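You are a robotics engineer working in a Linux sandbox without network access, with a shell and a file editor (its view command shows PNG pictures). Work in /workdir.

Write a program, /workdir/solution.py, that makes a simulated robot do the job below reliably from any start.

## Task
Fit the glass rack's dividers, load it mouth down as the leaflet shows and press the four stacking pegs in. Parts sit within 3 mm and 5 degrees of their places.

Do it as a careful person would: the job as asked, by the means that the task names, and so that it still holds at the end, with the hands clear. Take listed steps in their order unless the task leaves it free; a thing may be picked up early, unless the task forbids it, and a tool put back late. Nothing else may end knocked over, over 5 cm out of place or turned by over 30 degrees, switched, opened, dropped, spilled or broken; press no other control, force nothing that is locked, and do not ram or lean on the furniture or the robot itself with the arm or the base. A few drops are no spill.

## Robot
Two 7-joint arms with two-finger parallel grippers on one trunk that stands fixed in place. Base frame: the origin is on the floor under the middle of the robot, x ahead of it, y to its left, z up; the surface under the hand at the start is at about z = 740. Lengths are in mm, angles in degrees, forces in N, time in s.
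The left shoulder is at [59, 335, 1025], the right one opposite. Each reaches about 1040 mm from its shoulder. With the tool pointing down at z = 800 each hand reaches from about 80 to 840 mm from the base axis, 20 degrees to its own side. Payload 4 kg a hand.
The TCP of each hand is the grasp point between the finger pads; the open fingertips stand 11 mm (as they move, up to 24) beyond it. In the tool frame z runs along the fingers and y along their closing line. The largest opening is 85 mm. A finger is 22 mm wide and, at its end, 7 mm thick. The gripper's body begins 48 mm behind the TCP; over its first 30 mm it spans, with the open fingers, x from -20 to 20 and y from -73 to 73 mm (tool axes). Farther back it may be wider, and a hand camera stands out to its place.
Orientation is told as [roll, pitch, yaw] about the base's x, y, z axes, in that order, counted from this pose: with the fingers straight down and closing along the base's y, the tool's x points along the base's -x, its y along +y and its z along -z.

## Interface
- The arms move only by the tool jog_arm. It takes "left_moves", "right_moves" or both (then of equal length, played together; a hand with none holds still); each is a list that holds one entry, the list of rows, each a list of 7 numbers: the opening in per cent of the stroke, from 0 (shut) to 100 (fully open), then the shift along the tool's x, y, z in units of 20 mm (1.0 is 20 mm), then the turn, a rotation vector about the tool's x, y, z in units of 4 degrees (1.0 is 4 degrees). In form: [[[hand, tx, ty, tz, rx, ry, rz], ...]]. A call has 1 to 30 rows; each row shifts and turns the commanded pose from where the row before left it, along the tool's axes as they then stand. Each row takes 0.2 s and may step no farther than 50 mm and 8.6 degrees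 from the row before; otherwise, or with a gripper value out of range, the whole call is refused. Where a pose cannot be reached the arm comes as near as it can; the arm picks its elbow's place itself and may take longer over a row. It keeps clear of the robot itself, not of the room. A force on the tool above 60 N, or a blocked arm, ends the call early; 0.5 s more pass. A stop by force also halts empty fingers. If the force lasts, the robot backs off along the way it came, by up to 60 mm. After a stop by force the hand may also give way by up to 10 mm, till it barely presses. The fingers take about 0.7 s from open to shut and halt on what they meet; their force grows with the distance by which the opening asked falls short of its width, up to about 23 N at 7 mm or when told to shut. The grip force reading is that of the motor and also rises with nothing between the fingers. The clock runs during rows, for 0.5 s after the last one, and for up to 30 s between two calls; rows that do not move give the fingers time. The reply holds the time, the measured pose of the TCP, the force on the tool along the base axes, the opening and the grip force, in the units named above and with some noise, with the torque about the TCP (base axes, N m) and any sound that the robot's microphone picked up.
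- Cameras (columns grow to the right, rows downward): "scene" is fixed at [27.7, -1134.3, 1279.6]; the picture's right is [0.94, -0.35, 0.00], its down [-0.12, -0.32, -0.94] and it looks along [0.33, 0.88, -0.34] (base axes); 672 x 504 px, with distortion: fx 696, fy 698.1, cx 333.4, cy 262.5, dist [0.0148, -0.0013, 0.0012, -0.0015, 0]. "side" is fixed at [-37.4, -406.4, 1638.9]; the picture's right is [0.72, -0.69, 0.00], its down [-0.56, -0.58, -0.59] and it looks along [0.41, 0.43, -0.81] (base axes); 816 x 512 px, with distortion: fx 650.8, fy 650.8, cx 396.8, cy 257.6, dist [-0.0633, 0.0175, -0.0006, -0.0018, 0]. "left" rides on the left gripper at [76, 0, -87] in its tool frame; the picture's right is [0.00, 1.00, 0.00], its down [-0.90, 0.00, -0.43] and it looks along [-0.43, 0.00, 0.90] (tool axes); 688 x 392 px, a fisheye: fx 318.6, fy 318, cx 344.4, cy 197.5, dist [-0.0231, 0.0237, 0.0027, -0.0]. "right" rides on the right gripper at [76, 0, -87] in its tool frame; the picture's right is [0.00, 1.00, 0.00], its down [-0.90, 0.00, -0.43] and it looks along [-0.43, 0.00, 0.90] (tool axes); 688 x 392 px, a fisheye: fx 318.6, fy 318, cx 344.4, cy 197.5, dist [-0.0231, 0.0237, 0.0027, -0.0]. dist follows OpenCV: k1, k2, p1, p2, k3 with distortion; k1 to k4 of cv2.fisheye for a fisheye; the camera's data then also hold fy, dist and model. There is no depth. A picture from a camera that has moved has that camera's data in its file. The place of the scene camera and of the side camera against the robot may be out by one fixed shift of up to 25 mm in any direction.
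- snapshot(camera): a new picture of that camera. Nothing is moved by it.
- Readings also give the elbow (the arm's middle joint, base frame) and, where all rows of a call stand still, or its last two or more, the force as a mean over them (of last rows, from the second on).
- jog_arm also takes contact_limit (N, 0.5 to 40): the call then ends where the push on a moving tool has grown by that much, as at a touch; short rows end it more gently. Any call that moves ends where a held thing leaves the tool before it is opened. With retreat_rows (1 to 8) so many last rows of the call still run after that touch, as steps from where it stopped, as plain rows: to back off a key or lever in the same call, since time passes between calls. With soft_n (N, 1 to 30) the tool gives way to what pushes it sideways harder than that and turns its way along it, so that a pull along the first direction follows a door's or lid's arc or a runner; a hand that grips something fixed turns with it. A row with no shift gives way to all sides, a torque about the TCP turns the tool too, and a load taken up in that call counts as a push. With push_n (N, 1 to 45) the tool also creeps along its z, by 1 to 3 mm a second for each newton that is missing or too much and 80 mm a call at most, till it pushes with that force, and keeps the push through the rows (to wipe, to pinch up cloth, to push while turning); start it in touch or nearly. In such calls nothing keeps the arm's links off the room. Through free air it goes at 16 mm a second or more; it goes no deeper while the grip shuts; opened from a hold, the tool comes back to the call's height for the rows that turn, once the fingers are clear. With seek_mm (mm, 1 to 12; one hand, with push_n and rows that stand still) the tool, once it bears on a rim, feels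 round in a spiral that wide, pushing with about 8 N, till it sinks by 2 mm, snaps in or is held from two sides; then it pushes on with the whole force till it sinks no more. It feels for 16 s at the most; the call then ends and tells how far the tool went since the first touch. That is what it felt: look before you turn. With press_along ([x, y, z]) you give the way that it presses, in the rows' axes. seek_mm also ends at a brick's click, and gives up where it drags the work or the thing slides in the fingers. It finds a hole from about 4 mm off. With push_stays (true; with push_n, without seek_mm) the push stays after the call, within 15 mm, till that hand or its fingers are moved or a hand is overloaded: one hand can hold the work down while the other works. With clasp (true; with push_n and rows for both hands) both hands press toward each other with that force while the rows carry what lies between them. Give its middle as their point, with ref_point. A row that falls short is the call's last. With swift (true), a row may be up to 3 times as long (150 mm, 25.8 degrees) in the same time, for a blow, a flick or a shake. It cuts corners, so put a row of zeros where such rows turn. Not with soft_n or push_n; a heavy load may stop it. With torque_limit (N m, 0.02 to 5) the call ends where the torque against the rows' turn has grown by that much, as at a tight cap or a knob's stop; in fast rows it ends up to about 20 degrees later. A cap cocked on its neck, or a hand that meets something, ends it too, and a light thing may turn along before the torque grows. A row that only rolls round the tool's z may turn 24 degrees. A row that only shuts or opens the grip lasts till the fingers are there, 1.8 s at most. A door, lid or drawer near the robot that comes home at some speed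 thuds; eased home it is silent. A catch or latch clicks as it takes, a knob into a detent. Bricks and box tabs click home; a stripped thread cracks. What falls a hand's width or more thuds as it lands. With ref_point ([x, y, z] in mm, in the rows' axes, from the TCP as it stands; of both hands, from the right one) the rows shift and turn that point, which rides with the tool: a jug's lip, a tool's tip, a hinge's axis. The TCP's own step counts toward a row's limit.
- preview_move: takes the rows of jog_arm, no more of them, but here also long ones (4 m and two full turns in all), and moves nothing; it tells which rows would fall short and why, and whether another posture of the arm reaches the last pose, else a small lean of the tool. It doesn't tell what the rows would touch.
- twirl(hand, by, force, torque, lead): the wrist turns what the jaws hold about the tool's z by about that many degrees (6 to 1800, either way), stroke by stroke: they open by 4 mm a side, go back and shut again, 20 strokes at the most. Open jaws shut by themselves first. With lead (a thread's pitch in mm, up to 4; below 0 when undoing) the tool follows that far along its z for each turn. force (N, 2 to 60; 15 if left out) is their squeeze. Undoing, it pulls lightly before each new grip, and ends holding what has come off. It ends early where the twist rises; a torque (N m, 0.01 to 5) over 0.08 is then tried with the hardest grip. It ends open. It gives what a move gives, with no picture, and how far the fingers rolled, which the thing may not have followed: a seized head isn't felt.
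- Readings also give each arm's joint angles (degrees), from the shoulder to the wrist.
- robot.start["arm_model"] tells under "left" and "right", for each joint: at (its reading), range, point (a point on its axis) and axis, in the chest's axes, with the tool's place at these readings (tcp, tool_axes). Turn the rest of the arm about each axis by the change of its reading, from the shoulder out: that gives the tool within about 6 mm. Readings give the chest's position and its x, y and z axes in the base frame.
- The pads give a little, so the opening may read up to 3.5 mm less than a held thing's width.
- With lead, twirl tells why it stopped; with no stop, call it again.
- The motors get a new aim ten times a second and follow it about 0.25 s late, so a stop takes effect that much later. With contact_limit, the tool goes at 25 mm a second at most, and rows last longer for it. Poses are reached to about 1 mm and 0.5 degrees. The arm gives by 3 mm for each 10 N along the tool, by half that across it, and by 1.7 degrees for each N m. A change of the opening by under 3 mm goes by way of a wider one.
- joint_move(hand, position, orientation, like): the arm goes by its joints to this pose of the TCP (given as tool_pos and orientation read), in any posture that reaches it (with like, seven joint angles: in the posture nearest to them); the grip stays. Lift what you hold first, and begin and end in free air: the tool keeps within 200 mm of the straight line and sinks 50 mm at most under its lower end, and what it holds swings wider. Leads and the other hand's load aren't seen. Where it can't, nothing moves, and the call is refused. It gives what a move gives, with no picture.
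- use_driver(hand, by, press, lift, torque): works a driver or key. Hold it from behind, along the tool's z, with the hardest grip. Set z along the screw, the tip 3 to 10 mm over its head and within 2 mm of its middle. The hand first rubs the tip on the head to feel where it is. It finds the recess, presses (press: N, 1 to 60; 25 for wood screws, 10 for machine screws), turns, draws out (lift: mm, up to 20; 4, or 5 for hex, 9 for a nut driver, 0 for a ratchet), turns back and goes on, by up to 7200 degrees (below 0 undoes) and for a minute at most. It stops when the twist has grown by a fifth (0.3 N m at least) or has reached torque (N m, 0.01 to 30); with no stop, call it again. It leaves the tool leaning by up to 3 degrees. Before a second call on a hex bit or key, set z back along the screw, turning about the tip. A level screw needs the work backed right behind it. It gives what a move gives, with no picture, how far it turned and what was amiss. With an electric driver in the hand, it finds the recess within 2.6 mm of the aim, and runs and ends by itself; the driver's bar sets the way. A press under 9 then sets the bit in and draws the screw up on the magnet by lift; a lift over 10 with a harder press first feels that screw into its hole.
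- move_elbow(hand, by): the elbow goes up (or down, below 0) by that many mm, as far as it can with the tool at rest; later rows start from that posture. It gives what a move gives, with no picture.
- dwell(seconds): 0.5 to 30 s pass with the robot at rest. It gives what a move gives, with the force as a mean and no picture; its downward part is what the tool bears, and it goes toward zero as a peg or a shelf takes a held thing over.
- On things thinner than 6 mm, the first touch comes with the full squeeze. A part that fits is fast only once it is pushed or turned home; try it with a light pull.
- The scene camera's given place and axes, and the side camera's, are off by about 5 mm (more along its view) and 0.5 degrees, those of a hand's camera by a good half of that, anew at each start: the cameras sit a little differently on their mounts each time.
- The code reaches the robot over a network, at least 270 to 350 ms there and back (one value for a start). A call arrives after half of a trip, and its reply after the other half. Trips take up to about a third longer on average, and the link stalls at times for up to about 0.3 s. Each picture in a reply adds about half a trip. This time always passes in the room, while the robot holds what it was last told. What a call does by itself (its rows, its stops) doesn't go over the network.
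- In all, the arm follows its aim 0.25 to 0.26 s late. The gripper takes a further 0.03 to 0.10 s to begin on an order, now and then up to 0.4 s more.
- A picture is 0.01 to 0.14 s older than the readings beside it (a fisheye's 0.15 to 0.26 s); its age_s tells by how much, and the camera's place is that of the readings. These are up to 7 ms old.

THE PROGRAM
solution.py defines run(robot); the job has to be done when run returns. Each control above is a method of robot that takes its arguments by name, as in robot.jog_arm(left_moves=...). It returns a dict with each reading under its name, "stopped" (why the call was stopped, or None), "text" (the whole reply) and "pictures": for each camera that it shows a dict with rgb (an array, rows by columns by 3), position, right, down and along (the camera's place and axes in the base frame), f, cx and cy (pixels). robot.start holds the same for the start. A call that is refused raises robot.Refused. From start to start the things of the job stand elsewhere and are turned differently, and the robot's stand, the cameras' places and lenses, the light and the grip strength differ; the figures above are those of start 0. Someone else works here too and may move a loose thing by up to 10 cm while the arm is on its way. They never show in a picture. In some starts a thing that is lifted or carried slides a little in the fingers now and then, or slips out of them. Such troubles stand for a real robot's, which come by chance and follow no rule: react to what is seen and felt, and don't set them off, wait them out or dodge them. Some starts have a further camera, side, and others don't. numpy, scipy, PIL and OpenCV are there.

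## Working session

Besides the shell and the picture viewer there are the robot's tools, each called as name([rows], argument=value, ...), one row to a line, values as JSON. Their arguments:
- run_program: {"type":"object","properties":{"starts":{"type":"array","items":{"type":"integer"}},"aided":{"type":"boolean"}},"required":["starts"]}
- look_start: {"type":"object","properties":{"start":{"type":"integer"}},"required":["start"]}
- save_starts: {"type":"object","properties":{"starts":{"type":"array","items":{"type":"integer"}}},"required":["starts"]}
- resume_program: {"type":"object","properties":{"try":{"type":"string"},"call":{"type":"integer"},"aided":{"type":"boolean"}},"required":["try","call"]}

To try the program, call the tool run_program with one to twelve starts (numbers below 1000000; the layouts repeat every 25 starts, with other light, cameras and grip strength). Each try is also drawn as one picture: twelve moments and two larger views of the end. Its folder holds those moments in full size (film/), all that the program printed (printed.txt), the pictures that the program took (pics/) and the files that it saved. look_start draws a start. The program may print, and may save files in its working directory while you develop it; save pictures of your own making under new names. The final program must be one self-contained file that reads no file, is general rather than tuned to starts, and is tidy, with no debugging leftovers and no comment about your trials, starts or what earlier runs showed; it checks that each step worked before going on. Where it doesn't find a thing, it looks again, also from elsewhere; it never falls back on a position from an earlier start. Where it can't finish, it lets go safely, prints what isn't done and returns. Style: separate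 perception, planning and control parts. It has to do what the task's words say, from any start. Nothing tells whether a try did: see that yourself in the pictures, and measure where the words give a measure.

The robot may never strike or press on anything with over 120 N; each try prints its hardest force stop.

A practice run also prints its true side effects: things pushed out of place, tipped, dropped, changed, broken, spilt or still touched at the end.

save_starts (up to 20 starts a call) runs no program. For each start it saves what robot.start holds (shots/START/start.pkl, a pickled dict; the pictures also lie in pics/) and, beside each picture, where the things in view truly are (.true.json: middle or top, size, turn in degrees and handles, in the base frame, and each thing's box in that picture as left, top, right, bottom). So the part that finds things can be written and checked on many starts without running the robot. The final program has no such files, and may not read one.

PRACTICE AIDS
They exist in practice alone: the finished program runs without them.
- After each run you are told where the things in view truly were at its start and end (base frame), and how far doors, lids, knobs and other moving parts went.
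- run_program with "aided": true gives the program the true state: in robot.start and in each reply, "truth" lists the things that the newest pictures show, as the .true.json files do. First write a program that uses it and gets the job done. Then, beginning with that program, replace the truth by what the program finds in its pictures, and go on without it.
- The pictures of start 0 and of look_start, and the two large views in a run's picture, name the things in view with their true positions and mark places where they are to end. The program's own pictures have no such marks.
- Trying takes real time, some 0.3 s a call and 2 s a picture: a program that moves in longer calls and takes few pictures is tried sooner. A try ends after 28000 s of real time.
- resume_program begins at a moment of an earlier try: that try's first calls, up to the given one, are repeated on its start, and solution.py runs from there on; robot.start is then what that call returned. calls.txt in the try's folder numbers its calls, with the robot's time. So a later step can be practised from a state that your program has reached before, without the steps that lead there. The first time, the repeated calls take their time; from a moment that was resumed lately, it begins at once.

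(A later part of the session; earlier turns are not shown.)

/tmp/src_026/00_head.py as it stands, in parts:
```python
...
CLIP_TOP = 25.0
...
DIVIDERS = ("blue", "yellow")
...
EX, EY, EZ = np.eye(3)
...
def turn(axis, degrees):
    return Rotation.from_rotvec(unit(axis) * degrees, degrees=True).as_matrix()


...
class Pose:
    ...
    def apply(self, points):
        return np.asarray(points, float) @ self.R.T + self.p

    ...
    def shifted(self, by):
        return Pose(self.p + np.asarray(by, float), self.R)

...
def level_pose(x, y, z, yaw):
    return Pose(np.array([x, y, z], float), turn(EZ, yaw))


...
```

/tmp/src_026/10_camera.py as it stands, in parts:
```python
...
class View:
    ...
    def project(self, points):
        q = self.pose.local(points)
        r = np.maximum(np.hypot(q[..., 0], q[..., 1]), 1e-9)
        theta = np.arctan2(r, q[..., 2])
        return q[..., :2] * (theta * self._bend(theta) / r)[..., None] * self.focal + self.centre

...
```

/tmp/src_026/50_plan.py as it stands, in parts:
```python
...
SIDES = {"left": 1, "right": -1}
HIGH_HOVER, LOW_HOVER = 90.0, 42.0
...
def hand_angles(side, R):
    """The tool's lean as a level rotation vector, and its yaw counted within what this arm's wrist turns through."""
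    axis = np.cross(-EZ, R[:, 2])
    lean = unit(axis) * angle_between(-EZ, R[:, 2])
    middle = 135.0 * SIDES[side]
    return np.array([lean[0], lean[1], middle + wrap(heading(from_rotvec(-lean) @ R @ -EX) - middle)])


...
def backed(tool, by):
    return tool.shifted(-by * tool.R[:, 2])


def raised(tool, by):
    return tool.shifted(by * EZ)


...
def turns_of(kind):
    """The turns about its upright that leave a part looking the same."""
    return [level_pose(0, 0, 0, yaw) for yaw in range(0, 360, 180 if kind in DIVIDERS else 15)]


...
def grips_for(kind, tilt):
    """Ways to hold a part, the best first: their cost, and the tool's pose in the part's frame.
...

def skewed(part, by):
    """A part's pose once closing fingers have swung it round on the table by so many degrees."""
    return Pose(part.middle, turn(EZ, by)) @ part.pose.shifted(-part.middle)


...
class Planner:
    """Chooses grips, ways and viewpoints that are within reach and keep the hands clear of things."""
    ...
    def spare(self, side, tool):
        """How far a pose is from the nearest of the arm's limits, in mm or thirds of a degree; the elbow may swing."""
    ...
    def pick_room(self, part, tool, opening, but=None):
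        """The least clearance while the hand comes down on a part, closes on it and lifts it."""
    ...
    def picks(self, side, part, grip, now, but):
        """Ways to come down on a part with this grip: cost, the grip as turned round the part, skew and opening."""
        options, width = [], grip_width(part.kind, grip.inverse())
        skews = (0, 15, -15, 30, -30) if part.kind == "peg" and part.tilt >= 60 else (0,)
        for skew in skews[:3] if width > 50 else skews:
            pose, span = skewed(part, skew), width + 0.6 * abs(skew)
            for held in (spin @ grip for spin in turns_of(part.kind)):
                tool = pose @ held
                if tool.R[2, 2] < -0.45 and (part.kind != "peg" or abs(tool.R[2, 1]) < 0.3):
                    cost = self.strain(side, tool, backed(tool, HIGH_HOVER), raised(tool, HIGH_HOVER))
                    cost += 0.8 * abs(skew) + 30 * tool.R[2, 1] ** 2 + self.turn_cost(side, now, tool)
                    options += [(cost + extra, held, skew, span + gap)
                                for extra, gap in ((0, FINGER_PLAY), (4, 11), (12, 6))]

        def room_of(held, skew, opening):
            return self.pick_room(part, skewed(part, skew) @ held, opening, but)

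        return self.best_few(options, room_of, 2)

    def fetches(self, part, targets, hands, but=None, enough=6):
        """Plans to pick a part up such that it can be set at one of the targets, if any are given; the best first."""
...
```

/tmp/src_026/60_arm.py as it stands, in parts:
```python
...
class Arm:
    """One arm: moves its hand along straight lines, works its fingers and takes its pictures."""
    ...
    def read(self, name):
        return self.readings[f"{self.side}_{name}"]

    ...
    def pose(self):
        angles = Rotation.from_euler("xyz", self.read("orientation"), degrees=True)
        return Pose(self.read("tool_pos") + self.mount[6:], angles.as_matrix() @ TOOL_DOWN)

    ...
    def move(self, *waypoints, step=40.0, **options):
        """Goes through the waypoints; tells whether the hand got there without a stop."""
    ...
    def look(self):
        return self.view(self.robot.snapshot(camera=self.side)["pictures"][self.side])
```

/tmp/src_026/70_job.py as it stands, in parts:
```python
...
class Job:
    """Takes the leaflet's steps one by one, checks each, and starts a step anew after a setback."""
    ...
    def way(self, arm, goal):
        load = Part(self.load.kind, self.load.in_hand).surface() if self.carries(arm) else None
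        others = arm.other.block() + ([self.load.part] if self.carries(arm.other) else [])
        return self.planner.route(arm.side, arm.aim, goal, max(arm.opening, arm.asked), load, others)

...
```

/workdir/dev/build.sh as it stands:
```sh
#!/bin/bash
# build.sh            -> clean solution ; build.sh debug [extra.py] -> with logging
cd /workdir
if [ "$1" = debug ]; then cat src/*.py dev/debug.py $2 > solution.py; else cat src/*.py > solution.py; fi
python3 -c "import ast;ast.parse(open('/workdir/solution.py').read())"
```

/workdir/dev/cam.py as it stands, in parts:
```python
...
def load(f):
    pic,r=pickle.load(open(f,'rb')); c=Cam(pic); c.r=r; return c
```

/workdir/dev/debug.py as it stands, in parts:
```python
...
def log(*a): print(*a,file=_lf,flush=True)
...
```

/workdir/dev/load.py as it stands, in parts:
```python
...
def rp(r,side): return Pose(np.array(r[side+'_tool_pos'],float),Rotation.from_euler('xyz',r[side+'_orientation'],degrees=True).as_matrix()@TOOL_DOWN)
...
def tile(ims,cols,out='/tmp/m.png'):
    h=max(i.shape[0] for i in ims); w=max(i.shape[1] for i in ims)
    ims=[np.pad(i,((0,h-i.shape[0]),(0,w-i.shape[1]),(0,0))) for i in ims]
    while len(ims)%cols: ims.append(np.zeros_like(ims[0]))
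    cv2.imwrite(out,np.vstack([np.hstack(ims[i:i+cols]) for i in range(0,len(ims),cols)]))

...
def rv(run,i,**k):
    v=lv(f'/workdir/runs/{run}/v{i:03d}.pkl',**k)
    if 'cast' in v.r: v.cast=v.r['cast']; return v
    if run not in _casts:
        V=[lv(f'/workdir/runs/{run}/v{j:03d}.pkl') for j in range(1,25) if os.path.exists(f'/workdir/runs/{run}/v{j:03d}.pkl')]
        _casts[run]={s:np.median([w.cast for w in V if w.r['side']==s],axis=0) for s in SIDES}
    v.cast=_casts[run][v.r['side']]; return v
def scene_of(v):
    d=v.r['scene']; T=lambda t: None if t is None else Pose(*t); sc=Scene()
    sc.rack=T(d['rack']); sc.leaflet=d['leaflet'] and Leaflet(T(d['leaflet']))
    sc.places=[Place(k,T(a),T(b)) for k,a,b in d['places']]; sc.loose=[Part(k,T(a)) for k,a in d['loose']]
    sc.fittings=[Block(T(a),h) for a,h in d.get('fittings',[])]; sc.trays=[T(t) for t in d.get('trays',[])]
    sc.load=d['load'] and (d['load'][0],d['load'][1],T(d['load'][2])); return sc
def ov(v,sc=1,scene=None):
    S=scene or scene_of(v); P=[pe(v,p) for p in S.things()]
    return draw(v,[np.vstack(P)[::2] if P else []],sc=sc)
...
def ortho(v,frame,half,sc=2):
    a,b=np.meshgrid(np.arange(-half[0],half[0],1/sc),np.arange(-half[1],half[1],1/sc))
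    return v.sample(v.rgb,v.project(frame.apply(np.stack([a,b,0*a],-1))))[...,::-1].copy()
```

```bash
cd /workdir; cat > /tmp/a1.py <<'E'
exec(open('/workdir/dev/load.py').read())
v=rv('028_start18',28); sc=scene_of(v)
st=pickle.load(open('/workdir/shots/0/start.pkl','rb'))
P=Planner(sc,{**st,**{k:v.r[k] for k in ('chest position','chest axes')}})
print(P.shoulder,P.bones)
part=[p for p in scene_of(rv('028_start18',24)).loose if p.kind=='blue'][0]; sc.loose.append(part)
print(part.middle, part.pose.yaw, sc.leaflet.pose.p, sc.leaflet.pose.yaw)
for cost,grip in grips_for('blue',0):
    for spin in turns_of('blue'):
        tool=part.pose@spin@grip
        sp=[P.spare('left',t) for t in (tool,backed(tool,HIGH_HOVER),raised(tool,HIGH_HOVER))]
        r=[P.pick_room(part,tool,3.2+g) for g in (21,11,6)]
        if max(r)>-1 or min(sp)>0: print('%.0f'%cost,tool.p,hand_angles('left',tool.R),np.round(sp),np.round(r,1))
tile([ov(rv('028_start18',9),1),ov(rv('028_start18',25),1,sc)],2)
E
python3 /tmp/a1.py | head -100
```

```text
{'left': array([  59.1,  335.3, 1024.7]), 'right': array([  57.2, -334.6, 1024.7])} {'left': array([420.77, 314.38, 309.5 ]), 'right': array([420.78, 314.41, 309.5 ])}
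[808.13 281.81 771.24] -91.9399937444701 [835.5 -14.5 740. ] -2.000000000000001
1 [808.37 291.87 796.57] [ -0.15  -0.24 268.06] [-26. -41. -41.] [10. 10. 10.]
1 [807.69 271.88 796.62] [-0.15 -0.24 88.06] [-27. -42. -42.] [10. 10. 10.]
2 [808.03 281.88 796.6 ] [ -0.15  -0.24 268.06] [-27. -41. -42.] [10. 10. 10.]
2 [808.03 281.88 796.6 ] [-0.15 -0.24 88.06] [-27. -41. -42.] [10. 10. 10.]
3 [808.6  298.87 796.55] [ -0.15  -0.24 268.06] [-26. -41. -41.] [10. 10. 10.]
3 [807.45 264.89 796.64] [-0.15 -0.24 88.06] [-28. -42. -42.] [10. 10. 10.]
5 [807.69 271.88 796.62] [ -0.15  -0.24 268.06] [-27. -42. -42.] [10. 10. 10.]
5 [808.37 291.87 796.57] [-0.15 -0.24 88.06] [-26. -41. -41.] [10. 10. 10.]
7 [807.45 264.89 796.64] [ -0.15  -0.24 268.06] [-28. -42. -42.] [10. 10. 10.]
7 [808.6  298.87 796.55] [-0.15 -0.24 88.06] [-26. -41. -41.] [10. 10. 10.]
14 [809.79 333.85 796.47] [ -0.15  -0.24 268.06] [-27. -41. -42.] [8.1 8.  8. ]
14 [806.27 229.91 796.72] [-0.15 -0.24 88.06] [-30. -45. -45.] [8.5 8.4 8.4]
16 [808.48 295.06 796.14] [-15.14   0.27 268.03] [-28. -43. -42.] [10. 10. 10.]
16 [807.58 268.68 796.21] [14.84 -0.74 88.09] [-35. -51. -48.] [10. 10. 10.]
16 [808.26 288.67 796.16] [ 14.84  -0.74 268.09] [-32. -48. -45.] [10. 10. 10.]
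16 [807.8  275.08 796.19] [-15.14   0.27  88.03] [-27. -41. -40.] [10. 10. 10.]
17 [808.14 285.07 796.17] [-15.14   0.27 268.03] [-27. -42. -41.] [10. 10. 10.]
17 [807.92 278.68 796.18] [14.84 -0.74 88.09] [-33. -50. -47.] [10. 10. 10.]
17 [807.92 278.68 796.18] [ 14.84  -0.74 268.09] [-33. -50. -47.] [10. 10. 10.]
17 [808.14 285.07 796.17] [-15.14   0.27  88.03] [-27. -42. -41.] [10. 10. 10.]
17 [806.27 229.91 796.72] [ -0.15  -0.24 268.06] [-30. -45. -45.] [8.5 8.4 8.4]
17 [809.79 333.85 796.47] [-0.15 -0.24 88.06] [-27. -41. -42.] [8.1 8.  8. ]
18 [810.26 347.84 796.43] [ -0.15  -0.24 268.06] [-27. -42. -42.] [8.1 8.  8. ]
18 [805.79 215.91 796.76] [-0.15 -0.24 88.06] [-32. -46. -47.] [8.4 8.3 8.3]
18 [808.71 302.06 796.12] [-15.14   0.27 268.03] [-29. -44. -42.] [10. 10. 10.]
18 [807.35 261.69 796.22] [14.84 -0.74 88.09] [-36. -53. -49.] [10. 10. 10.]
18 [808.5  295.67 796.14] [ 14.84  -0.74 268.09] [-31. -47. -45.] [10. 10. 10.]
18 [807.56 268.08 796.21] [-15.14   0.27  88.03] [-26. -40. -40.] [10. 10. 10.]
20 [807.8  275.08 796.19] [-15.14   0.27 268.03] [-27. -41. -40.] [10. 10. 10.]
20 [808.26 288.67 796.16] [14.84 -0.74 88.09] [-32. -48. -45.] [10. 10. 10.]
20 [807.58 268.68 796.21] [ 14.84  -0.74 268.09] [-35. -51. -48.] [10. 10. 10.]
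20 [808.48 295.06 796.14] [-15.14   0.27  88.03] [-28. -43. -42.] [10. 10. 10.]
22 [805.79 215.91 796.76] [ -0.15  -0.24 268.06] [-32. -46. -47.] [8.4 8.3 8.3]
22 [810.26 347.84 796.43] [-0.15 -0.24 88.06] [-27. -42. -42.] [8.1 8.  8. ]
22 [807.56 268.08 796.21] [-15.14   0.27 268.03] [-26. -40. -40.] [10. 10. 10.]
22 [808.5  295.67 796.14] [14.84 -0.74 88.09] [-31. -47. -45.] [10. 10. 10.]
22 [807.35 261.69 796.22] [ 14.84  -0.74 268.09] [-36. -53. -49.] [10. 10. 10.]
22 [808.71 302.06 796.12] [-15.14   0.27  88.03] [-29. -44. -42.] [10. 10. 10.]
22 [810.74 361.83 796.4 ] [ -0.15  -0.24 268.06] [-28. -43. -43.] [8. 8. 8.]
22 [805.32 201.92 796.79] [-0.15 -0.24 88.06] [-34. -48. -49.] [8.4 8.3 8.3]
25 [811.04 370.82 796.37] [ -0.15  -0.24 268.06] [-29. -43. -44.] [8.3 8.2 8.2]
25 [805.02 192.93 796.82] [-0.15 -0.24 88.06] [-35. -50. -50.] [8.4 8.3 8.3]
26 [805.32 201.92 796.79] [ -0.15  -0.24 268.06] [-34. -48. -49.] [8.4 8.3 8.3]
26 [810.74 361.83 796.4 ] [-0.15 -0.24 88.06] [-28. -43. -43.] [8. 8. 8.]
28 [805.02 192.93 796.82] [ -0.15  -0.24 268.06] [-35. -50. -50.] [8.4 8.3 8.3]
28 [811.04 370.82 796.37] [-0.15 -0.24 88.06] [-29. -43. -44.] [8.3 8.2 8.2]
29 [809.9  337.04 796.04] [-15.14   0.27 268.03] [-33. -49. -46.] [6.1 6.  6. ]
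29 [806.16 226.71 796.31] [14.84 -0.74 88.09] [-43. -60. -56.] [7.6 7.5 7.5]
29 [809.68 330.65 796.05] [ 14.84  -0.74 268.09] [-27. -42. -41.] [9.9 9.8 9.8]
29 [806.38 233.1  796.3 ] [-15.14   0.27  88.03] [-25. -38. -39.] [10. 10. 10.]
31 [808.58 298.04 794.9 ] [-30.13   0.8  267.99] [-37. -54. -46.] [10. 10. 10.]
31 [807.49 265.7  794.98] [29.83 -1.23 88.13] [-49. -69. -58.] [10. 10. 10.]
31 [808.16 285.69 794.93] [ 29.83  -1.23 268.13] [-44. -63. -54.] [10. 10. 10.]
31 [807.91 278.05 794.95] [-30.13   0.8   87.99] [-33. -49. -43.] [10. 10. 10.]
32 [808.24 288.04 794.93] [-30.13   0.8  267.99] [-35. -51. -45.] [10. 10. 10.]
32 [807.83 275.7  794.96] [29.83 -1.23 88.13] [-46. -66. -56.] [10. 10. 10.]
32 [807.83 275.7  794.96] [ 29.83  -1.23 268.13] [-46. -66. -56.] [10. 10. 10.]
32 [808.24 288.04 794.93] [-30.13   0.8   87.99] [-35. -51. -45.] [10. 10. 10.]
32 [806.38 233.1  796.3 ] [-15.14   0.27 268.03] [-25. -38. -39.] [10. 10. 10.]
32 [809.68 330.65 796.05] [14.84 -0.74 88.09] [-27. -42. -41.] [9.9 9.8 9.8]
32 [806.16 226.71 796.31] [ 14.84  -0.74 268.09] [-43. -60. -56.] [7.6 7.5 7.5]
32 [809.9  337.04 796.04] [-15.14   0.27  88.03] [-33. -49. -46.] [6.1 6.  6. ]
33 [810.37 351.03 796.  ] [-15.14   0.27 268.03] [-35. -51. -48.] [5.6 5.5 5.5]
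33 [805.69 212.72 796.35] [14.84 -0.74 88.09] [-46. -64. -59.] [6.  5.9 5.9]
33 [810.16 344.64 796.02] [ 14.84  -0.74 268.09] [-27. -41. -40.] [6.6 6.5 6.5]
33 [805.9  219.11 796.33] [-15.14   0.27  88.03] [-25. -38. -39.] [7.2 7.1 7.1]
33 [808.82 305.03 794.88] [-30.13   0.8  267.99] [-38. -55. -48.] [10. 10. 10.]
33 [807.25 258.71 795.  ] [29.83 -1.23 88.13] [-51. -71. -60.] [10. 10. 10.]
33 [808.4  292.69 794.91] [ 29.83  -1.23 268.13] [-42. -61. -52.] [10. 10. 10.]
33 [807.67 271.05 794.97] [-30.13   0.8   87.99] [-32. -48. -42.] [10. 10. 10.]
35 [807.91 278.05 794.95] [-30.13   0.8  267.99] [-33. -49. -43.] [10. 10. 10.]
35 [808.16 285.69 794.93] [29.83 -1.23 88.13] [-44. -63. -54.] [10. 10. 10.]
35 [807.49 265.7  794.98] [ 29.83  -1.23 268.13] [-49. -69. -58.] [10. 10. 10.]
35 [808.58 298.04 794.9 ] [-30.13   0.8   87.99] [-37. -54. -46.] [10. 10. 10.]
37 [805.9  219.11 796.33] [-15.14   0.27 268.03] [-25. -38. -39.] [7.2 7.1 7.1]
37 [810.16 344.64 796.02] [14.84 -0.74 88.09] [-27. -41. -40.] [6.6 6.5 6.5]
37 [805.69 212.72 796.35] [ 14.84  -0.74 268.09] [-46. -64. -59.] [6.  5.9 5.9]
37 [810.37 351.03 796.  ] [-15.14   0.27  88.03] [-35. -51. -48.] [5.6 5.5 5.5]
37 [807.67 271.05 794.97] [-30.13   0.8  267.99] [-32. -48. -42.] [10. 10. 10.]
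37 [808.4  292.69 794.91] [29.83 -1.23 88.13] [-42. -61. -52.] [10. 10. 10.]
37 [807.25 258.71 795.  ] [ 29.83  -1.23 268.13] [-51. -71. -60.] [10. 10. 10.]
37 [808.82 305.03 794.88] [-30.13   0.8   87.99] [-38. -55. -48.] [10. 10. 10.]
37 [810.85 365.02 795.97] [-15.14   0.27 268.03] [-37. -54. -51.] [8.5 8.4 8.4]
37 [805.21 198.72 796.38] [14.84 -0.74 88.09] [-49. -67. -62.] [8.2 8.1 8.1]
37 [810.63 358.63 795.98] [ 14.84  -0.74 268.09] [-26. -40. -39.] [5.6 5.5 5.5]
37 [805.43 205.12 796.37] [-15.14   0.27  88.03] [-26. -38. -39.] [6.  5.9 5.9]
40 [811.15 374.02 795.95] [-15.14   0.27 268.03] [-39. -56. -52.] [10. 10. 10.]
40 [804.91 189.73 796.4 ] [14.84 -0.74 88.09] [-51. -70. -65.] [10. 10. 10.]
40 [810.93 367.63 795.96] [ 14.84  -0.74 268.09] [-25. -39. -39.] [8.  7.9 7.9]
40 [805.13 196.12 796.39] [-15.14   0.27  88.03] [-26. -38. -40.] [6.8 6.8 6.8]
41 [805.43 205.12 796.37] [-15.14   0.27 268.03] [-26. -38. -39.] [6.  5.9 5.9]
41 [810.63 358.63 795.98] [14.84 -0.74 88.09] [-26. -40. -39.] [5.6 5.5 5.5]
41 [805.21 198.72 796.38] [ 14.84  -0.74 268.09] [-49. -67. -62.] [8.2 8.1 8.1]
41 [810.85 365.02 795.97] [-15.14   0.27  88.03] [-37. -54. -51.] [8.5 8.4 8.4]
44 [805.13 196.12 796.39] [-15.14   0.27 268.03] [-26. -38. -40.] [6.8 6.8 6.8]
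44 [810.93 367.63 795.96] [14.84 -0.74 88.09] [-25. -39. -39.] [8.  7.9 7.9]
44 [804.91 189.73 796.4 ] [ 14.84  -0.74 268.09] [-51. -70. -65.] [10. 10. 10.]
44 [811.15 374.02 795.95] [-15.14   0.27  88.03] [-39. -56. -52.] [10. 10. 10.]Exception ignored on flushing sys.stdout:
BrokenPipeError: [Errno 32] Broken pipe
```

View /tmp/m.png

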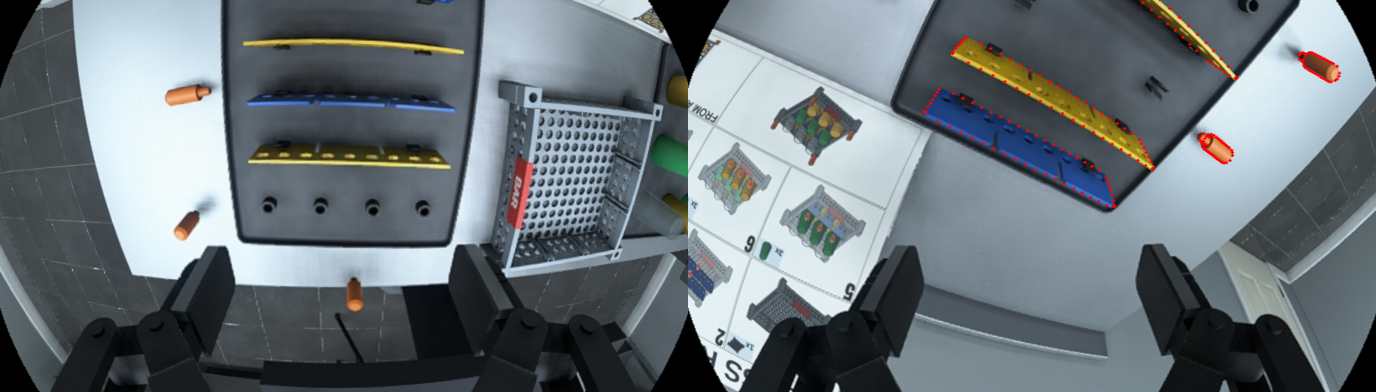

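```bash
cd /workdir; cat > /tmp/a2.py <<'E'
exec(open('/workdir/dev/load.py').read())
ims=[]
for i in (25,26,27,28):
    v=rv('028_start18',i); sc=scene_of(v); t=sc.trays[0]
    for y in (-70,70):
        fr=t@level_pose(15,y,CLIP_TOP-1,0)
        u=v.project(fr.p)
        print(i,y,u,v.pose.p,fr.p)
        if 10<u[0]<680 and 5<u[1]<385: ims.append(ortho(v,fr,(16,16),10))
tile(ims,4)
E
python3 /tmp/a2.py
```

```text
25 -70 [335.94   0.55] [ 676.05  207.15 1019.23] [696.81 214.61 764.  ]
25 70 [470.39  92.51] [ 676.05  207.15 1019.23] [701.88 354.52 764.  ]
26 -70 [252.24 -19.24] [694.38 271.91 985.06] [696.81 214.61 764.  ]
26 70 [461.67  -8.03] [694.38 271.91 985.06] [701.88 354.52 764.  ]
27 -70 [460.6    0.85] [727.   126.05 947.68] [696.81 214.61 764.  ]
27 70 [496.28 143.65] [727.   126.05 947.68] [701.88 354.52 764.  ]
28 -70 [408.39 266.53] [ 805.81  271.82 1014.6 ] [696.81 214.61 764.  ]
28 70 [247.51 261.62] [ 805.81  271.82 1014.6 ] [701.88 354.52 764.  ]
```

View /tmp/m.png

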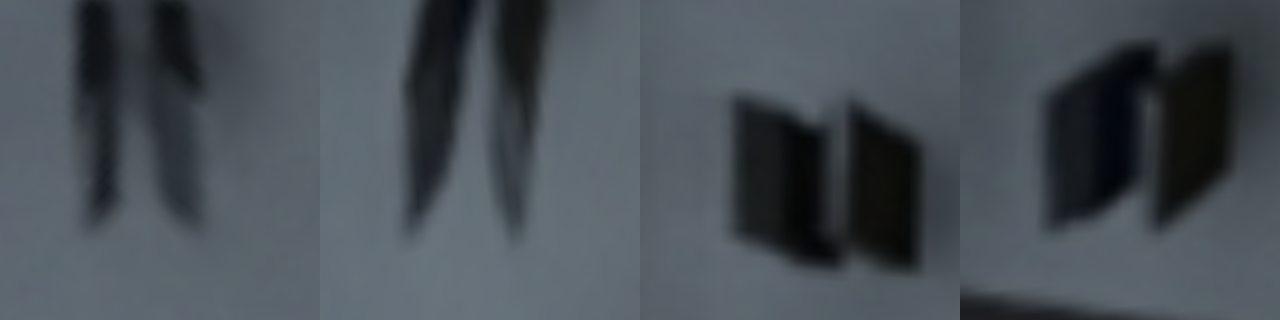

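```bash
cd /workdir; python3 - <<'E'
import re
f='src/50_plan.py'; s=open(f).read()
s=s.replace('''def skewed(part, by):
    """A part's pose once closing fingers have swung it round on the table by so many degrees."""
    return Pose(part.middle, turn(EZ, by)) @ part.pose.shifted(-part.middle)
''','''def skews_for(part, width):
    """By how many degrees the fingers may meet a part askew, each with its cost.

    A lying peg swings round between them; a standing divider, too far off for an upright hand, tips in its clips.
    """
    if part.kind == "peg" and part.tilt >= 60:
        return [(0.8 * abs(skew), skew) for skew in range(-30, 31, 15) if abs(skew) < 30 or width <= 50]
    if part.kind in DIVIDERS and part.tilt < 20:
        return [(4.0 * abs(skew), skew) for skew in range(-15, 16, 3)]
    return [(0.0, 0)]


def skewed(part, by):
    """A part's pose once fingers that met it askew by so many degrees have turned it their way."""
    axis = part.lengthwise if part.kind in DIVIDERS else EZ
    return Pose(part.middle, turn(axis, by)) @ part.pose.shifted(-part.middle)
''')
s=s.replace('''        skews = (0, 15, -15, 30, -30) if part.kind == "peg" and part.tilt >= 60 else (0,)
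        for skew in skews[:3] if width > 50 else skews:
''','''        for skew_cost, skew in skews_for(part, width):
''')
s=s.replace('''cost += 0.8 * abs(skew) + 30 * tool.R[2, 1] ** 2''','''cost += skew_cost + 30 * tool.R[2, 1] ** 2''')
open(f,'w').write(s)
E
cat > /tmp/a3.py <<'E'
exec(open('/workdir/dev/load.py').read())
v=rv('028_start18',24); sc=scene_of(v)
st=pickle.load(open('/workdir/shots/0/start.pkl','rb'))
P=Planner(sc,{**st,**{k:v.r[k] for k in ('chest position','chest axes')}})
hands={s:rp(v.r,s) for s in SIDES}
for part in sc.loose:
    T=[sc.rack@p.pose for p in sc.places if p.kind==part.kind and not p.filled]
    t=time.process_time(); pl=P.fetches(part,T,hands); t=time.process_time()-t
    print(part.kind,part.middle,len(pl),'%.1fs'%t,[(p.side[0],round(p.cost),p.skew,hand_angles(p.side,p.tool.R).round().tolist()) for p in pl[:3]])
E
python3 /tmp/a3.py; python3 dev/resume.py 028_start18 24 3
```

```text
green [ 763.69 -307.75  785.37] 8 0.3s [('r', 20, 0, [-4.0, -14.0, -15.0]), ('r', 20, 0, [0.0, -15.0, -0.0]), ('r', 21, 0, [13.0, -8.0, -120.0])]
green [ 666.39 -221.56  785.62] 12 0.4s [('r', 2, 0, [0.0, -0.0, -15.0]), ('r', 3, 0, [0.0, -0.0, 0.0]), ('r', 3, 0, [0.0, -0.0, -15.0])]
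green [ 560.71 -384.07  785.21] 12 0.4s [('r', 2, 0, [-0.0, 0.0, -15.0]), ('r', 3, 0, [-0.0, 0.0, 0.0]), ('r', 3, 0, [-0.0, 0.0, -15.0])]
brass [ 563.56 -301.22  782.45] 12 0.5s [('r', 7, 0, [0.0, 0.0, -15.0]), ('r', 7, 0, [0.0, 0.0, 0.0]), ('r', 8, 0, [0.0, 0.0, -15.0])]
brass [ 766.82 -224.75  782.18] 8 0.3s [('r', 20, 0, [11.0, -11.0, -135.0]), ('r', 20, 0, [13.0, -8.0, -120.0]), ('r', 20, 0, [11.0, -11.0, -135.0])]
brass [ 660.84 -387.69  782.06] 8 0.3s [('r', 7, 0, [0.0, -0.0, -15.0]), ('r', 7, 0, [0.0, -0.0, 0.0]), ('r', 8, 0, [0.0, -0.0, -15.0])]
blue [808.13 281.81 771.24] 152 4.6s [('l', 56, 9, [-0.0, -9.0, 88.0]), ('l', 56, 9, [-0.0, -9.0, 88.0]), ('l', 57, 9, [-0.0, -9.0, 88.0])]
yellow [642.34 286.86 771.24] 16 0.2s [('l', 3, 0, [-0.0, 0.0, 88.0]), ('l', 3, 0, [-0.0, 0.0, 88.0]), ('l', 6, 0, [-0.0, 0.0, 88.0])]
yellow [753.02 283.35 771.05] 32 0.5s [('l', 12, 0, [-0.0, -0.0, 88.0]), ('l', 13, 0, [-0.0, -0.0, 88.0]), ('l', 15, 0, [-0.0, -0.0, 88.0])]
peg [455.48 278.83 767.38] 8 0.2s [('l', -7, 0, [-0.0, 0.0, -0.0]), ('l', -7, 0, [-0.0, 0.0, 15.0]), ('l', -7, 0, [-0.0, 0.0, -0.0])]
peg [452.76  88.84 767.66] 12 0.3s [('l', -7, 0, [-0.0, 0.0, 0.0]), ('l', -7, 0, [-0.0, 0.0, 15.0]), ('l', -7, 0, [-0.0, 0.0, 0.0])]
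peg [710.32 463.9  750.53] 20 1.1s [('l', 47, 15, [-34.0, -10.0, 106.0]), ('l', 51, 15, [-34.0, -10.0, 106.0]), ('l', 51, 15, [-34.0, -10.0, 106.0])]
peg [558.55 483.59 767.26] 8 0.2s [('l', -7, 0, [0.0, 0.0, 0.0]), ('l', -7, 0, [0.0, 0.0, 15.0]), ('l', -7, 0, [0.0, 0.0, 0.0])]
clear [ 566.62 -218.22  788.32] 20 0.7s [('r', 5, 0, [-0.0, 0.0, -15.0]), ('r', 6, 0, [-0.0, 0.0, -0.0]), ('r', 6, 0, [-0.0, 0.0, -15.0])]
clear [ 761.37 -391.32  788.36] 8 0.3s [('r', 22, 0, [-4.0, -14.0, -15.0]), ('r', 22, 0, [0.0, -15.0, -0.0]), ('r', 23, 0, [-4.0, -14.0, -15.0])]
clear [ 663.88 -304.74  788.3 ] 12 0.4s [('r', 5, 0, [-0.0, -0.0, -15.0]), ('r', 6, 0, [-0.0, -0.0, 0.0]), ('r', 6, 0, [-0.0, -0.0, -15.0])]
resume at call 82 loose []
```

```bash
cd /workdir; cat >> /tmp/res.py <<'E'
_g=Arm.grip
def _g2(s,o):
    _g(s,o); log('   torque',s.read('wrist_torque'),s.read('finger_force'))
Arm.grip=_g2
_tu=Job.take_up
def _tu2(s,arm,*a):
    _tu(s,arm,*a)
    if s.load.kind=='blue':
        arm.other.look(); arm.look()
        for k in range(6):
            arm.move(raised(arm.aim,4)); log('   torque',arm.read('wrist_torque'))
Job.take_up=_tu2
E
dev/build.sh debug /tmp/res.py
```

```text
(no output)
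```

resume_program(try="028_start18", call=82)

```text
start 18: the program ran to its end; ended at 289 s after 89 calls; force stops 0; side effects: none; picture: runs/029_start18/film.png
truly, at the start (base frame, mm): 
truly, at the end (base frame, mm): 
Not done: 3 of 3 of the kind 'tasting glass' not seen in place.
Not done: 3 of 3 of the kind 'green beaker' not seen in place.
Not done: 3 of 3 of the kind 'brass measure' not seen in place.
Not done: 4 of 4 of the kind 'stacking peg' not seen in place.
```

```bash
cd /workdir; cut -c1-200 runs/029_start18/log.txt | head -52; grep -E "MEASURE|PLAN|!!" runs/029_start18/log.txt | cut -c1-200
```

```text
     #2 r t154.6 n5 [ 584.3 -180.5  961. ] e [0.1 0.5 1.3] [ 41.  -7. -10.] F [ 0.5  0.2 -0.8] w 85.2    
PLAN left blue at [808.1 281.8 771.2] tilt 0 cost 55.9 skew 9 open 30 tool [803.7 272.  796.3] [-0.5 -9.2 88.1] end [601.6  27.6 798.4] [ 0. -0.  3.] (5.0s)
     #5 l t159.7 n17 [792.5 271.4 885.9] e [ 3.2 -1.3  0.7] [-0. -9. 88.] F [-0.2 -0.2  1. ] w 29.9    
     look v001 left [792.5 271.4 885.9] call 6
  recheck b[-0.2  0.   0.1]:0.95 y[-0.5  0.  -0. ]:0.89 (0.1s)
     #7 l t161.8 n3 [798.2 270.9 836.7] e [ 1.3 -1.4 -1.2] [-0. -9. 88.] F [-0.1  0.6  0.1] w 29.9    
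     look v002 left [798.2 270.9 836.7] call 8
     #9 l t163.7 n2 [795.6 273.3 837.8] e [-0.2  0.3 -0.7] [-0. -9. 88.] F [-0.7 -0.7 -0.9] w 29.9    
     #10 l t164.9 n2 [796.5 272.  838.2] e [-0.2  0.1 -0.1] [-0. -9. 88.] F [ 0.5 -0.2 -0.1] w 29.9    
     #11 l t167.8 n10 [802.8 272.6 796.3] e [-0.7  0.8 -0.1] [-1. -9. 88.] F [-0.2  0.8 -0.1] w 29.9  {'contact_limit': 4.0}  
     #12 l t169.0 n2 [803.6 271.6 796.6] e [-0.2  0.3  0.1] [-0. -9. 88.] F [-0.7  0.4  0.2] w 29.9    
     #13 l t170.6 n2 [802.3 271.4 796.5] e [-1.4 -0.  -0. ] [-0. -8. 88.] F [-2.7  1.3  1.5] w 3.4    
   torque [0.06, 0.37, -0.02] 22.3
     look v003 right [ 584.3 -181.3  961.4] call 14
     look v004 left [802.3 271.4 796.5] call 15
     #16 l t172.9 n2 [802.  271.2 799.3] e [-1.7 -0.2 -1.2] [-0. -8. 88.] F [-1.1 -0.7 -2.6] w 3.3    
   torque [0.02, 0.37, 0.04]
     #17 l t174.2 n2 [803.6 271.5 803.7] e [ 0.6  0.2 -0.3] [-1. -9. 88.] F [-2.  -0.1 -3.1] w 3.3    
   torque [-0.09, 0.3, 0.02]
     #18 l t175.4 n2 [803.6 272.6 807.1] e [ 0.6  1.3 -0.9] [-1. -9. 88.] F [-1.  -0.6 -3. ] w 3.3    
   torque [-0.03, 0.27, 0.09]
     #19 l t176.6 n2 [804.1 271.6 813.8] e [1.1 0.3 1.8] [-1. -9. 88.] F [-2.4  0.5  1.2] w 2.8    
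   torque [-0.01, 0.11, 0.01]
     #20 l t177.9 n2 [804.3 271.6 817. ] e [0.8 0.2 0.3] [-0. -9. 88.] F [-0.3  0.5  0.6] w 2.8    
   torque [0.0, -0.01, -0.03]
     #21 l t179.2 n2 [804.3 271.7 820.4] e [ 0.5  0.2 -0.4] [-0. -9. 88.] F [-0.1  0.1 -0.3] w 2.8    
   torque [-0.03, 0.0, -0.01]
HELD blue w 2.8 in hand [-10.5  -0.4  52.6] ax[   0    1 -100] yaw-0.2 (5.5s)
     #24 l t185.1 n20 [601.1  27.2 869.6] e [-0.  -0.  -1.1] [1. 0. 3.] F [ 0.5  0.4 -0.1] w 2.8    
     look v005 left [601.1  27.2 869.6] call 25
     look v006 right [ 584.4 -181.2  961.4] call 26
  rack [613.1  -5.1] -87.04 share 0.93 (0.0s)
  INHAND blue [-10.    0.2  51.4] ax[   0    1 -100] yaw-0.1 fit 0.93 (0.1s)
  slid 1.9 (0.2s)
     #27 l t187.5 n2 [601.8  26.2 862.6] e [ 0.7 -0.4 -0.1] [ 1. -4.  3.] F [ 0.5 -1.  -0.8] w 2.8    
     #28 l t188.8 n2 [600.7  26.7 862.9] e [-0.  -0.2  0.2] [ 1. -4.  3.] F [ 0.1  0.5 -0.2] w 2.8    
     #29 l t192.9 n16 [600.3  26.2 833.2] e [-0.9 -0.5 -0.2] [ 1. -0.  3.] F [-0.9  0.3 -0.9] w 3.3  {'contact_limit': 10.0}  
     #30 l t195.1 n7 [601.8  27.6 806.6] e [-0.   0.7  0.1] [ 1. -0.  3.] F [-0.7 -0.5 -1.3] w 2.7  {'contact_limit': 10.0}  
     #31 l t196.7 n4 [602.1  27.1 798.5] e [0.9 0.9 5.2] [ 1. -0.  3.] F [-1.7  0.6  7.2] w 2.7  {'contact_limit': 10.0}  
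     #32 l t198.0 n2 [602.6  27.6 799.3] e [0.5 0.5 0.8] [ 1. -0.  3.] F [-1.8 -0.5  0. ] w 2.7    
     #33 l t199.5 n2 [602.6  27.6 799.3] e [0.3 0.3 0.5] [ 1. -0.  3.] F [-0.1 -0.3 -0.7] w 13.9    
   torque [0.01, 0.01, 0.0] 0.0
     #34 l t202.1 n9 [600.8  27.5 888. ] e [-1.6  0.1 -1. ] [ 1. -0.  3.] F [0.5 0.2 0. ] w 13.9    
     look v007 left [600.8  27.5 888. ] call 35
     look v008 right [ 584.4 -181.3  961.4] call 36
  rack [613.   -4.3] -87.29 share 0.91 (0.0s)
MEASURE blue [-33.   0.] err [0.9 1.2 0.3] fit 0.92 d [-0.5  0.7  1.2] (0.1s)
     #38 r t206.1 n6 [ 517.1 -207.5  960. ] e [ 0.3 -0.5  0.3] [ 40. -14. -20.] F [-0.2  0.2  0.9] w 85.2    
PLAN left yellow at [642.3 286.9 771.2] tilt 0 cost 2.8 skew 0 open 24 tool [642.  276.9 796.6] [-0.1  0.  88.2] end [580.5 -15.8 798.4] [ 0.  -0.  92.7] (0.7s)
     #41 l t211.2 n16 [641.6 277.2 889.9] e [-0.5  0.2  3.3] [ 0. -0. 88.] F [ 0.2 -0.3  0.3] w 24.1    
     look v009 left [641.6 277.2 889.9] call 42
  recheck y[ 4.2 -0.   0. ]:0.92 y[ 6.7 -0.4  0.1]:0.85 (0.1s)
PLAN left blue at [808.1 281.8 771.2] tilt 0 cost 55.9 skew 9 open 30 tool [803.7 272.  796.3] [-0.5 -9.2 88.1] end [601.6  27.6 798.4] [ 0. -0.  3.] (5.0s)
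MEASURE blue [-33.   0.] err [0.9 1.2 0.3] fit 0.92 d [-0.5  0.7  1.2] (0.1s)
PLAN left yellow at [642.3 286.9 771.2] tilt 0 cost 2.8 skew 0 open 24 tool [642.  276.9 796.6] [-0.1  0.  88.2] end [580.5 -15.8 798.4] [ 0.  -0.  92.7] (0.7s)
MEASURE yellow [  0. -33.] err [1.2 0.6 0.3] fit 0.99 d [0.9 0.8 0.6] (0.1s)
PLAN left yellow at [759.2 283.  771.1] tilt 0 cost 12.5 skew 0 open 24 tool [759.1 283.  796.5] [ 0.  -0.3 88.3] end [645.7  -2.8 798.4] [ 0. -0. 93.] (0.9s)
MEASURE yellow [ 0. 33.] err [1.  0.5 0.2] fit 0.89 d [0.4 0.9 0.5] (0.2s)
```

View /workdir/runs/029_start18/film.png

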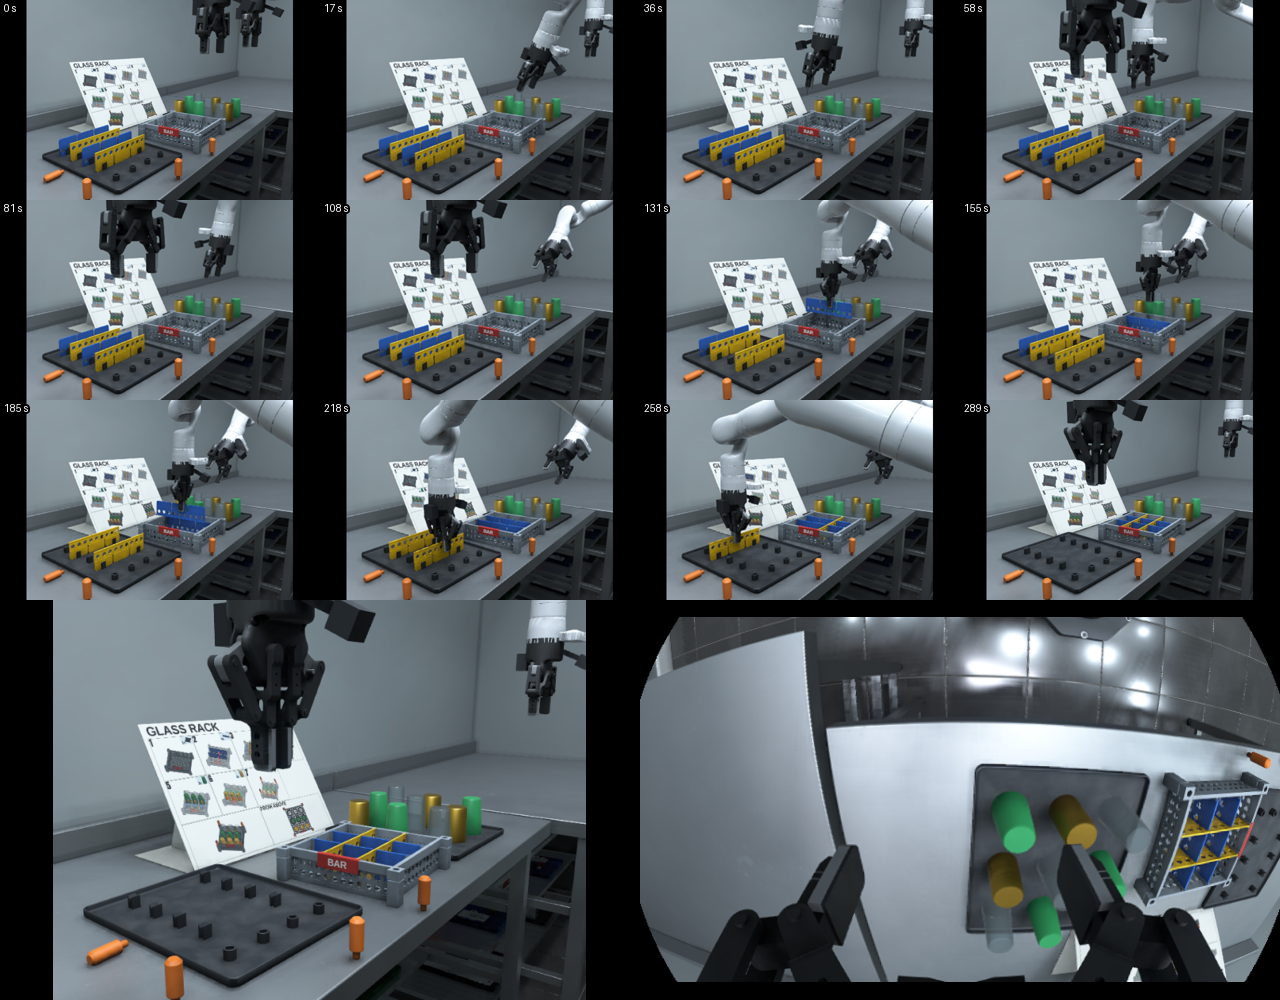

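```bash
cd /workdir; python3 - <<'E'
f='src/50_plan.py'; s=open(f).read()
s=s.replace('''    axis = part.lengthwise if part.kind in DIVIDERS else EZ
    return Pose(part.middle, turn(axis, by)) @ part.pose.shifted(-part.middle)
''','''    pivot, axis = (part.pose.apply(CLIP_TOP / 3 * EZ), part.lengthwise) if part.kind in DIVIDERS else (part.middle, EZ)
    return Pose(pivot, turn(axis, by)) @ part.pose.shifted(-pivot)
''')
s=s.replace("for skew in range(-15, 16, 3)]","for skew in (0, *np.outer((4, 6, 7.5, 9, 11, 13, 16), (1, -1)).ravel())]")
open(f,'w').write(s)
E
python3 dev/resume.py 028_start18 24 1; cat > /tmp/probe.py <<'E'
_k=[0]
def _scene(s,tag):
    _k[0]+=1; cv2.imwrite('s%02d_%s.png'%(_k[0],tag),s.robot.snapshot(camera='scene')['pictures']['scene']['rgb'][...,::-1])
_g=Arm.grip
def _g2(s,o):
    if o==0: _scene(s,'before')
    _g(s,o); log('   torque',s.read('wrist_torque'),s.read('finger_force'))
    _scene(s,'grip')
Arm.grip=_g2
_tu=Job.take_up
def _tu2(s,arm,*a):
    _tu(s,arm,*a)
    for k in range(5):
        arm.move(raised(arm.aim,5)); log('   torque',arm.read('wrist_torque')); _scene(arm,'lift')
    raise _Done
Job.take_up=_tu2
Job.stand_clear=lambda s:None
E
cat /tmp/probe.py >> /tmp/res.py; dev/build.sh debug /tmp/res.py
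```

```text
resume at call 82 loose []
```

resume_program(try="028_start18", call=82)

```text
start 18: the program ran to its end; ended at 180 s after 24 calls; force stops 0; side effects: crate lower0 is still touched; picture: runs/030_start18/film.png
truly, at the start (base frame, mm): 
truly, at the end (base frame, mm): 
Not done: 1 of 2 of the kind 'blue divider' not seen in place.
Not done: 2 of 2 of the kind 'yellow divider' not seen in place.
Not done: 3 of 3 of the kind 'tasting glass' not seen in place.
Not done: 3 of 3 of the kind 'green beaker' not seen in place.
Not done: 3 of 3 of the kind 'brass measure' not seen in place.
Not done: 4 of 4 of the kind 'stacking peg' not seen in place.
```

```bash
cd /workdir; cut -c1-200 runs/030_start18/log.txt | head -32; cat > /tmp/a4.py <<'E'
import cv2,glob,sys,numpy as np
F=sorted(glob.glob(f'/workdir/runs/{sys.argv[1]}/s0*.png')); I=[cv2.imread(f) for f in F]
g=lambda i:cv2.cvtColor(i,cv2.COLOR_BGR2GRAY)
H,W=I[0].shape[:2]; s=W/533
pts=np.float32([[[x*s,y*s]] for x,y in ((35,312),(178,354),(212,338),(244,322),(268,310),(230,272),(140,305),(308,312))])
for f,i in zip(F[1:],I[1:]):
    q,ok,_=cv2.calcOpticalFlowPyrLK(g(I[0]),g(i),pts,None,winSize=(21,21),maxLevel=2)
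    print(f[-14:],np.round((q-pts)[:,0],1).tolist())
c=[cv2.resize(i[int(.5*H):H,:int(.62*W)],None,fx=1.3,fy=1.3) for i in (I[0],I[1],I[3],I[-1])]
cv2.imwrite('/tmp/m.png',np.vstack([np.hstack(c[:2]),np.hstack(c[2:])]))
E
python3 /tmp/a4.py 030_start18
```

```text
     #2 r t155.1 n5 [ 584.2 -181.   961.3] e [-0.   0.   1.6] [ 41.  -7. -10.] F [-0.4 -0.6 -0.9] w 85.2    
PLAN left blue at [808.1 281.8 771.2] tilt 0 cost 52.1 skew 7 open 29 tool [801.9 272.1 796.2] [-0.4 -7.7 88.1] end [601.6  27.6 798.4] [ 0. -0.  3.] (5.5s)
     #5 l t160.3 n16 [791.8 270.7 886.2] e [ 2.  -2.   0.8] [-0. -8. 88.] F [ 0.1 -0.7 -1.2] w 29.0    
     look v001 left [791.8 270.7 886.2] call 6
  recheck b[-0.2 -0.2 -0.1]:0.95 y[-0.4 -0.2 -0. ]:0.89 (0.1s)
     #7 l t162.3 n3 [796.7 271.1 836.3] e [ 0.5 -1.1 -1.5] [-0. -8. 88.] F [-0.9  1.   0.9] w 29.0    
     look v002 left [796.7 271.1 836.3] call 8
     #9 l t164.2 n2 [795.9 272.5 839. ] e [ 0.1 -0.4  0.2] [-1. -8. 88.] F [-0.9 -0.6 -0.5] w 29.0    
     #10 l t167.0 n10 [801.  274.4 795.6] e [-0.7  2.2 -0.6] [-0. -8. 88.] F [ 0.5  0.2 -0.1] w 29.0  {'contact_limit': 4.0}  
     #11 l t168.2 n2 [802.1 271.  796.5] e [-0.1  0.4 -0.2] [-0. -8. 89.] F [ 0.2 -0.5  0. ] w 29.0    
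     #12 l t170.4 n2 [801.8 271.  796.7] e [-0.4  0.3  0.1] [-0. -7. 88.] F [1.9 0.2 0.4] w 3.3    
   torque [0.02, 0.24, -0.14] 21.1
     #13 l t172.1 n2 [801.2 270.7 799. ] e [-0.8 -0.1 -2.7] [-0. -7. 88.] F [-1.7  0.6 -2.8] w 3.3    
   torque [0.08, 0.22, -0.07]
     #14 l t173.8 n2 [802.9 270.2 807.6] e [ 0.9 -0.6  0.9] [-0. -8. 88.] F [-2.3 -0.2  0.1] w 2.5    
   torque [0.01, 0.13, -0.04]
     #15 l t175.5 n2 [802.6 270.8 811.8] e [ 0.2  0.2 -0.2] [-0. -8. 88.] F [-0.2 -1.1 -0.7] w 2.5    
   torque [0.0, 0.04, -0.01]
     #16 l t177.2 n2 [803.  271.9 815.9] e [ 0.5  1.2 -1. ] [-0. -7. 88.] F [-3.  -0.2  0. ] w 2.5    
   torque [-0.01, 0.12, -0.01]
     #17 l t179.0 n2 [803.4 270.9 822.5] e [0.9 0.2 0.6] [-0. -8. 88.] F [ 0.4  0.5 -0.7] w 2.5    
   torque [-0.01, 0.02, 0.04]
END 1
8/s02_grip.png [[0.0, 0.0], [0.0, 0.10000000149011612], [0.10000000149011612, 0.0], [0.10000000149011612, 0.0], [0.20000000298023224, 0.0], [0.0, 0.10000000149011612], [0.10000000149011612, 0.0], [0.0, 0.0]]
8/s03_lift.png [[0.4000000059604645, -1.7000000476837158], [0.6000000238418579, -0.10000000149011612], [0.6000000238418579, -0.20000000298023224], [0.699999988079071, -0.20000000298023224], [0.699999988079071, -0.20000000298023224], [0.6000000238418579, -0.4000000059604645], [0.800000011920929, -0.699999988079071], [0.5, 0.10000000149011612]]
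8/s04_lift.png [[-1.2000000476837158, -4.699999809265137], [-0.8999999761581421, -1.7000000476837158], [-0.8999999761581421, -1.7999999523162842], [-1.0, -1.7000000476837158], [-1.0, -1.899999976158142], [-0.5, -2.5999999046325684], [-0.5, -2.5], [-0.8999999761581421, -0.4000000059604645]]
8/s05_lift.png [[-1.100000023841858, -4.5], [-1.0, -1.7000000476837158], [-0.8999999761581421, -1.7999999523162842], [-1.0, -1.7000000476837158], [-1.0, -2.0], [-0.6000000238418579, -2.5999999046325684], [-0.5, -2.4000000953674316], [-0.8999999761581421, -0.4000000059604645]]
8/s06_lift.png [[-1.100000023841858, -4.400000095367432], [-0.8999999761581421, -1.7000000476837158], [-0.8999999761581421, -1.7000000476837158], [-1.0, -1.7000000476837158], [-1.0, -1.899999976158142], [-0.6000000238418579, -2.5999999046325684], [-0.6000000238418579, -2.299999952316284], [-0.8999999761581421, -0.4000000059604645]]
8/s07_lift.png [[-0.8999999761581421, -4.300000190734863], [-0.8999999761581421, -1.600000023841858], [-0.8999999761581421, -1.7000000476837158], [-0.8999999761581421, -1.600000023841858], [-0.8999999761581421, -1.7000000476837158], [-0.5, -2.4000000953674316], [-0.4000000059604645, -2.299999952316284], [-0.800000011920929, -0.4000000059604645]]
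```

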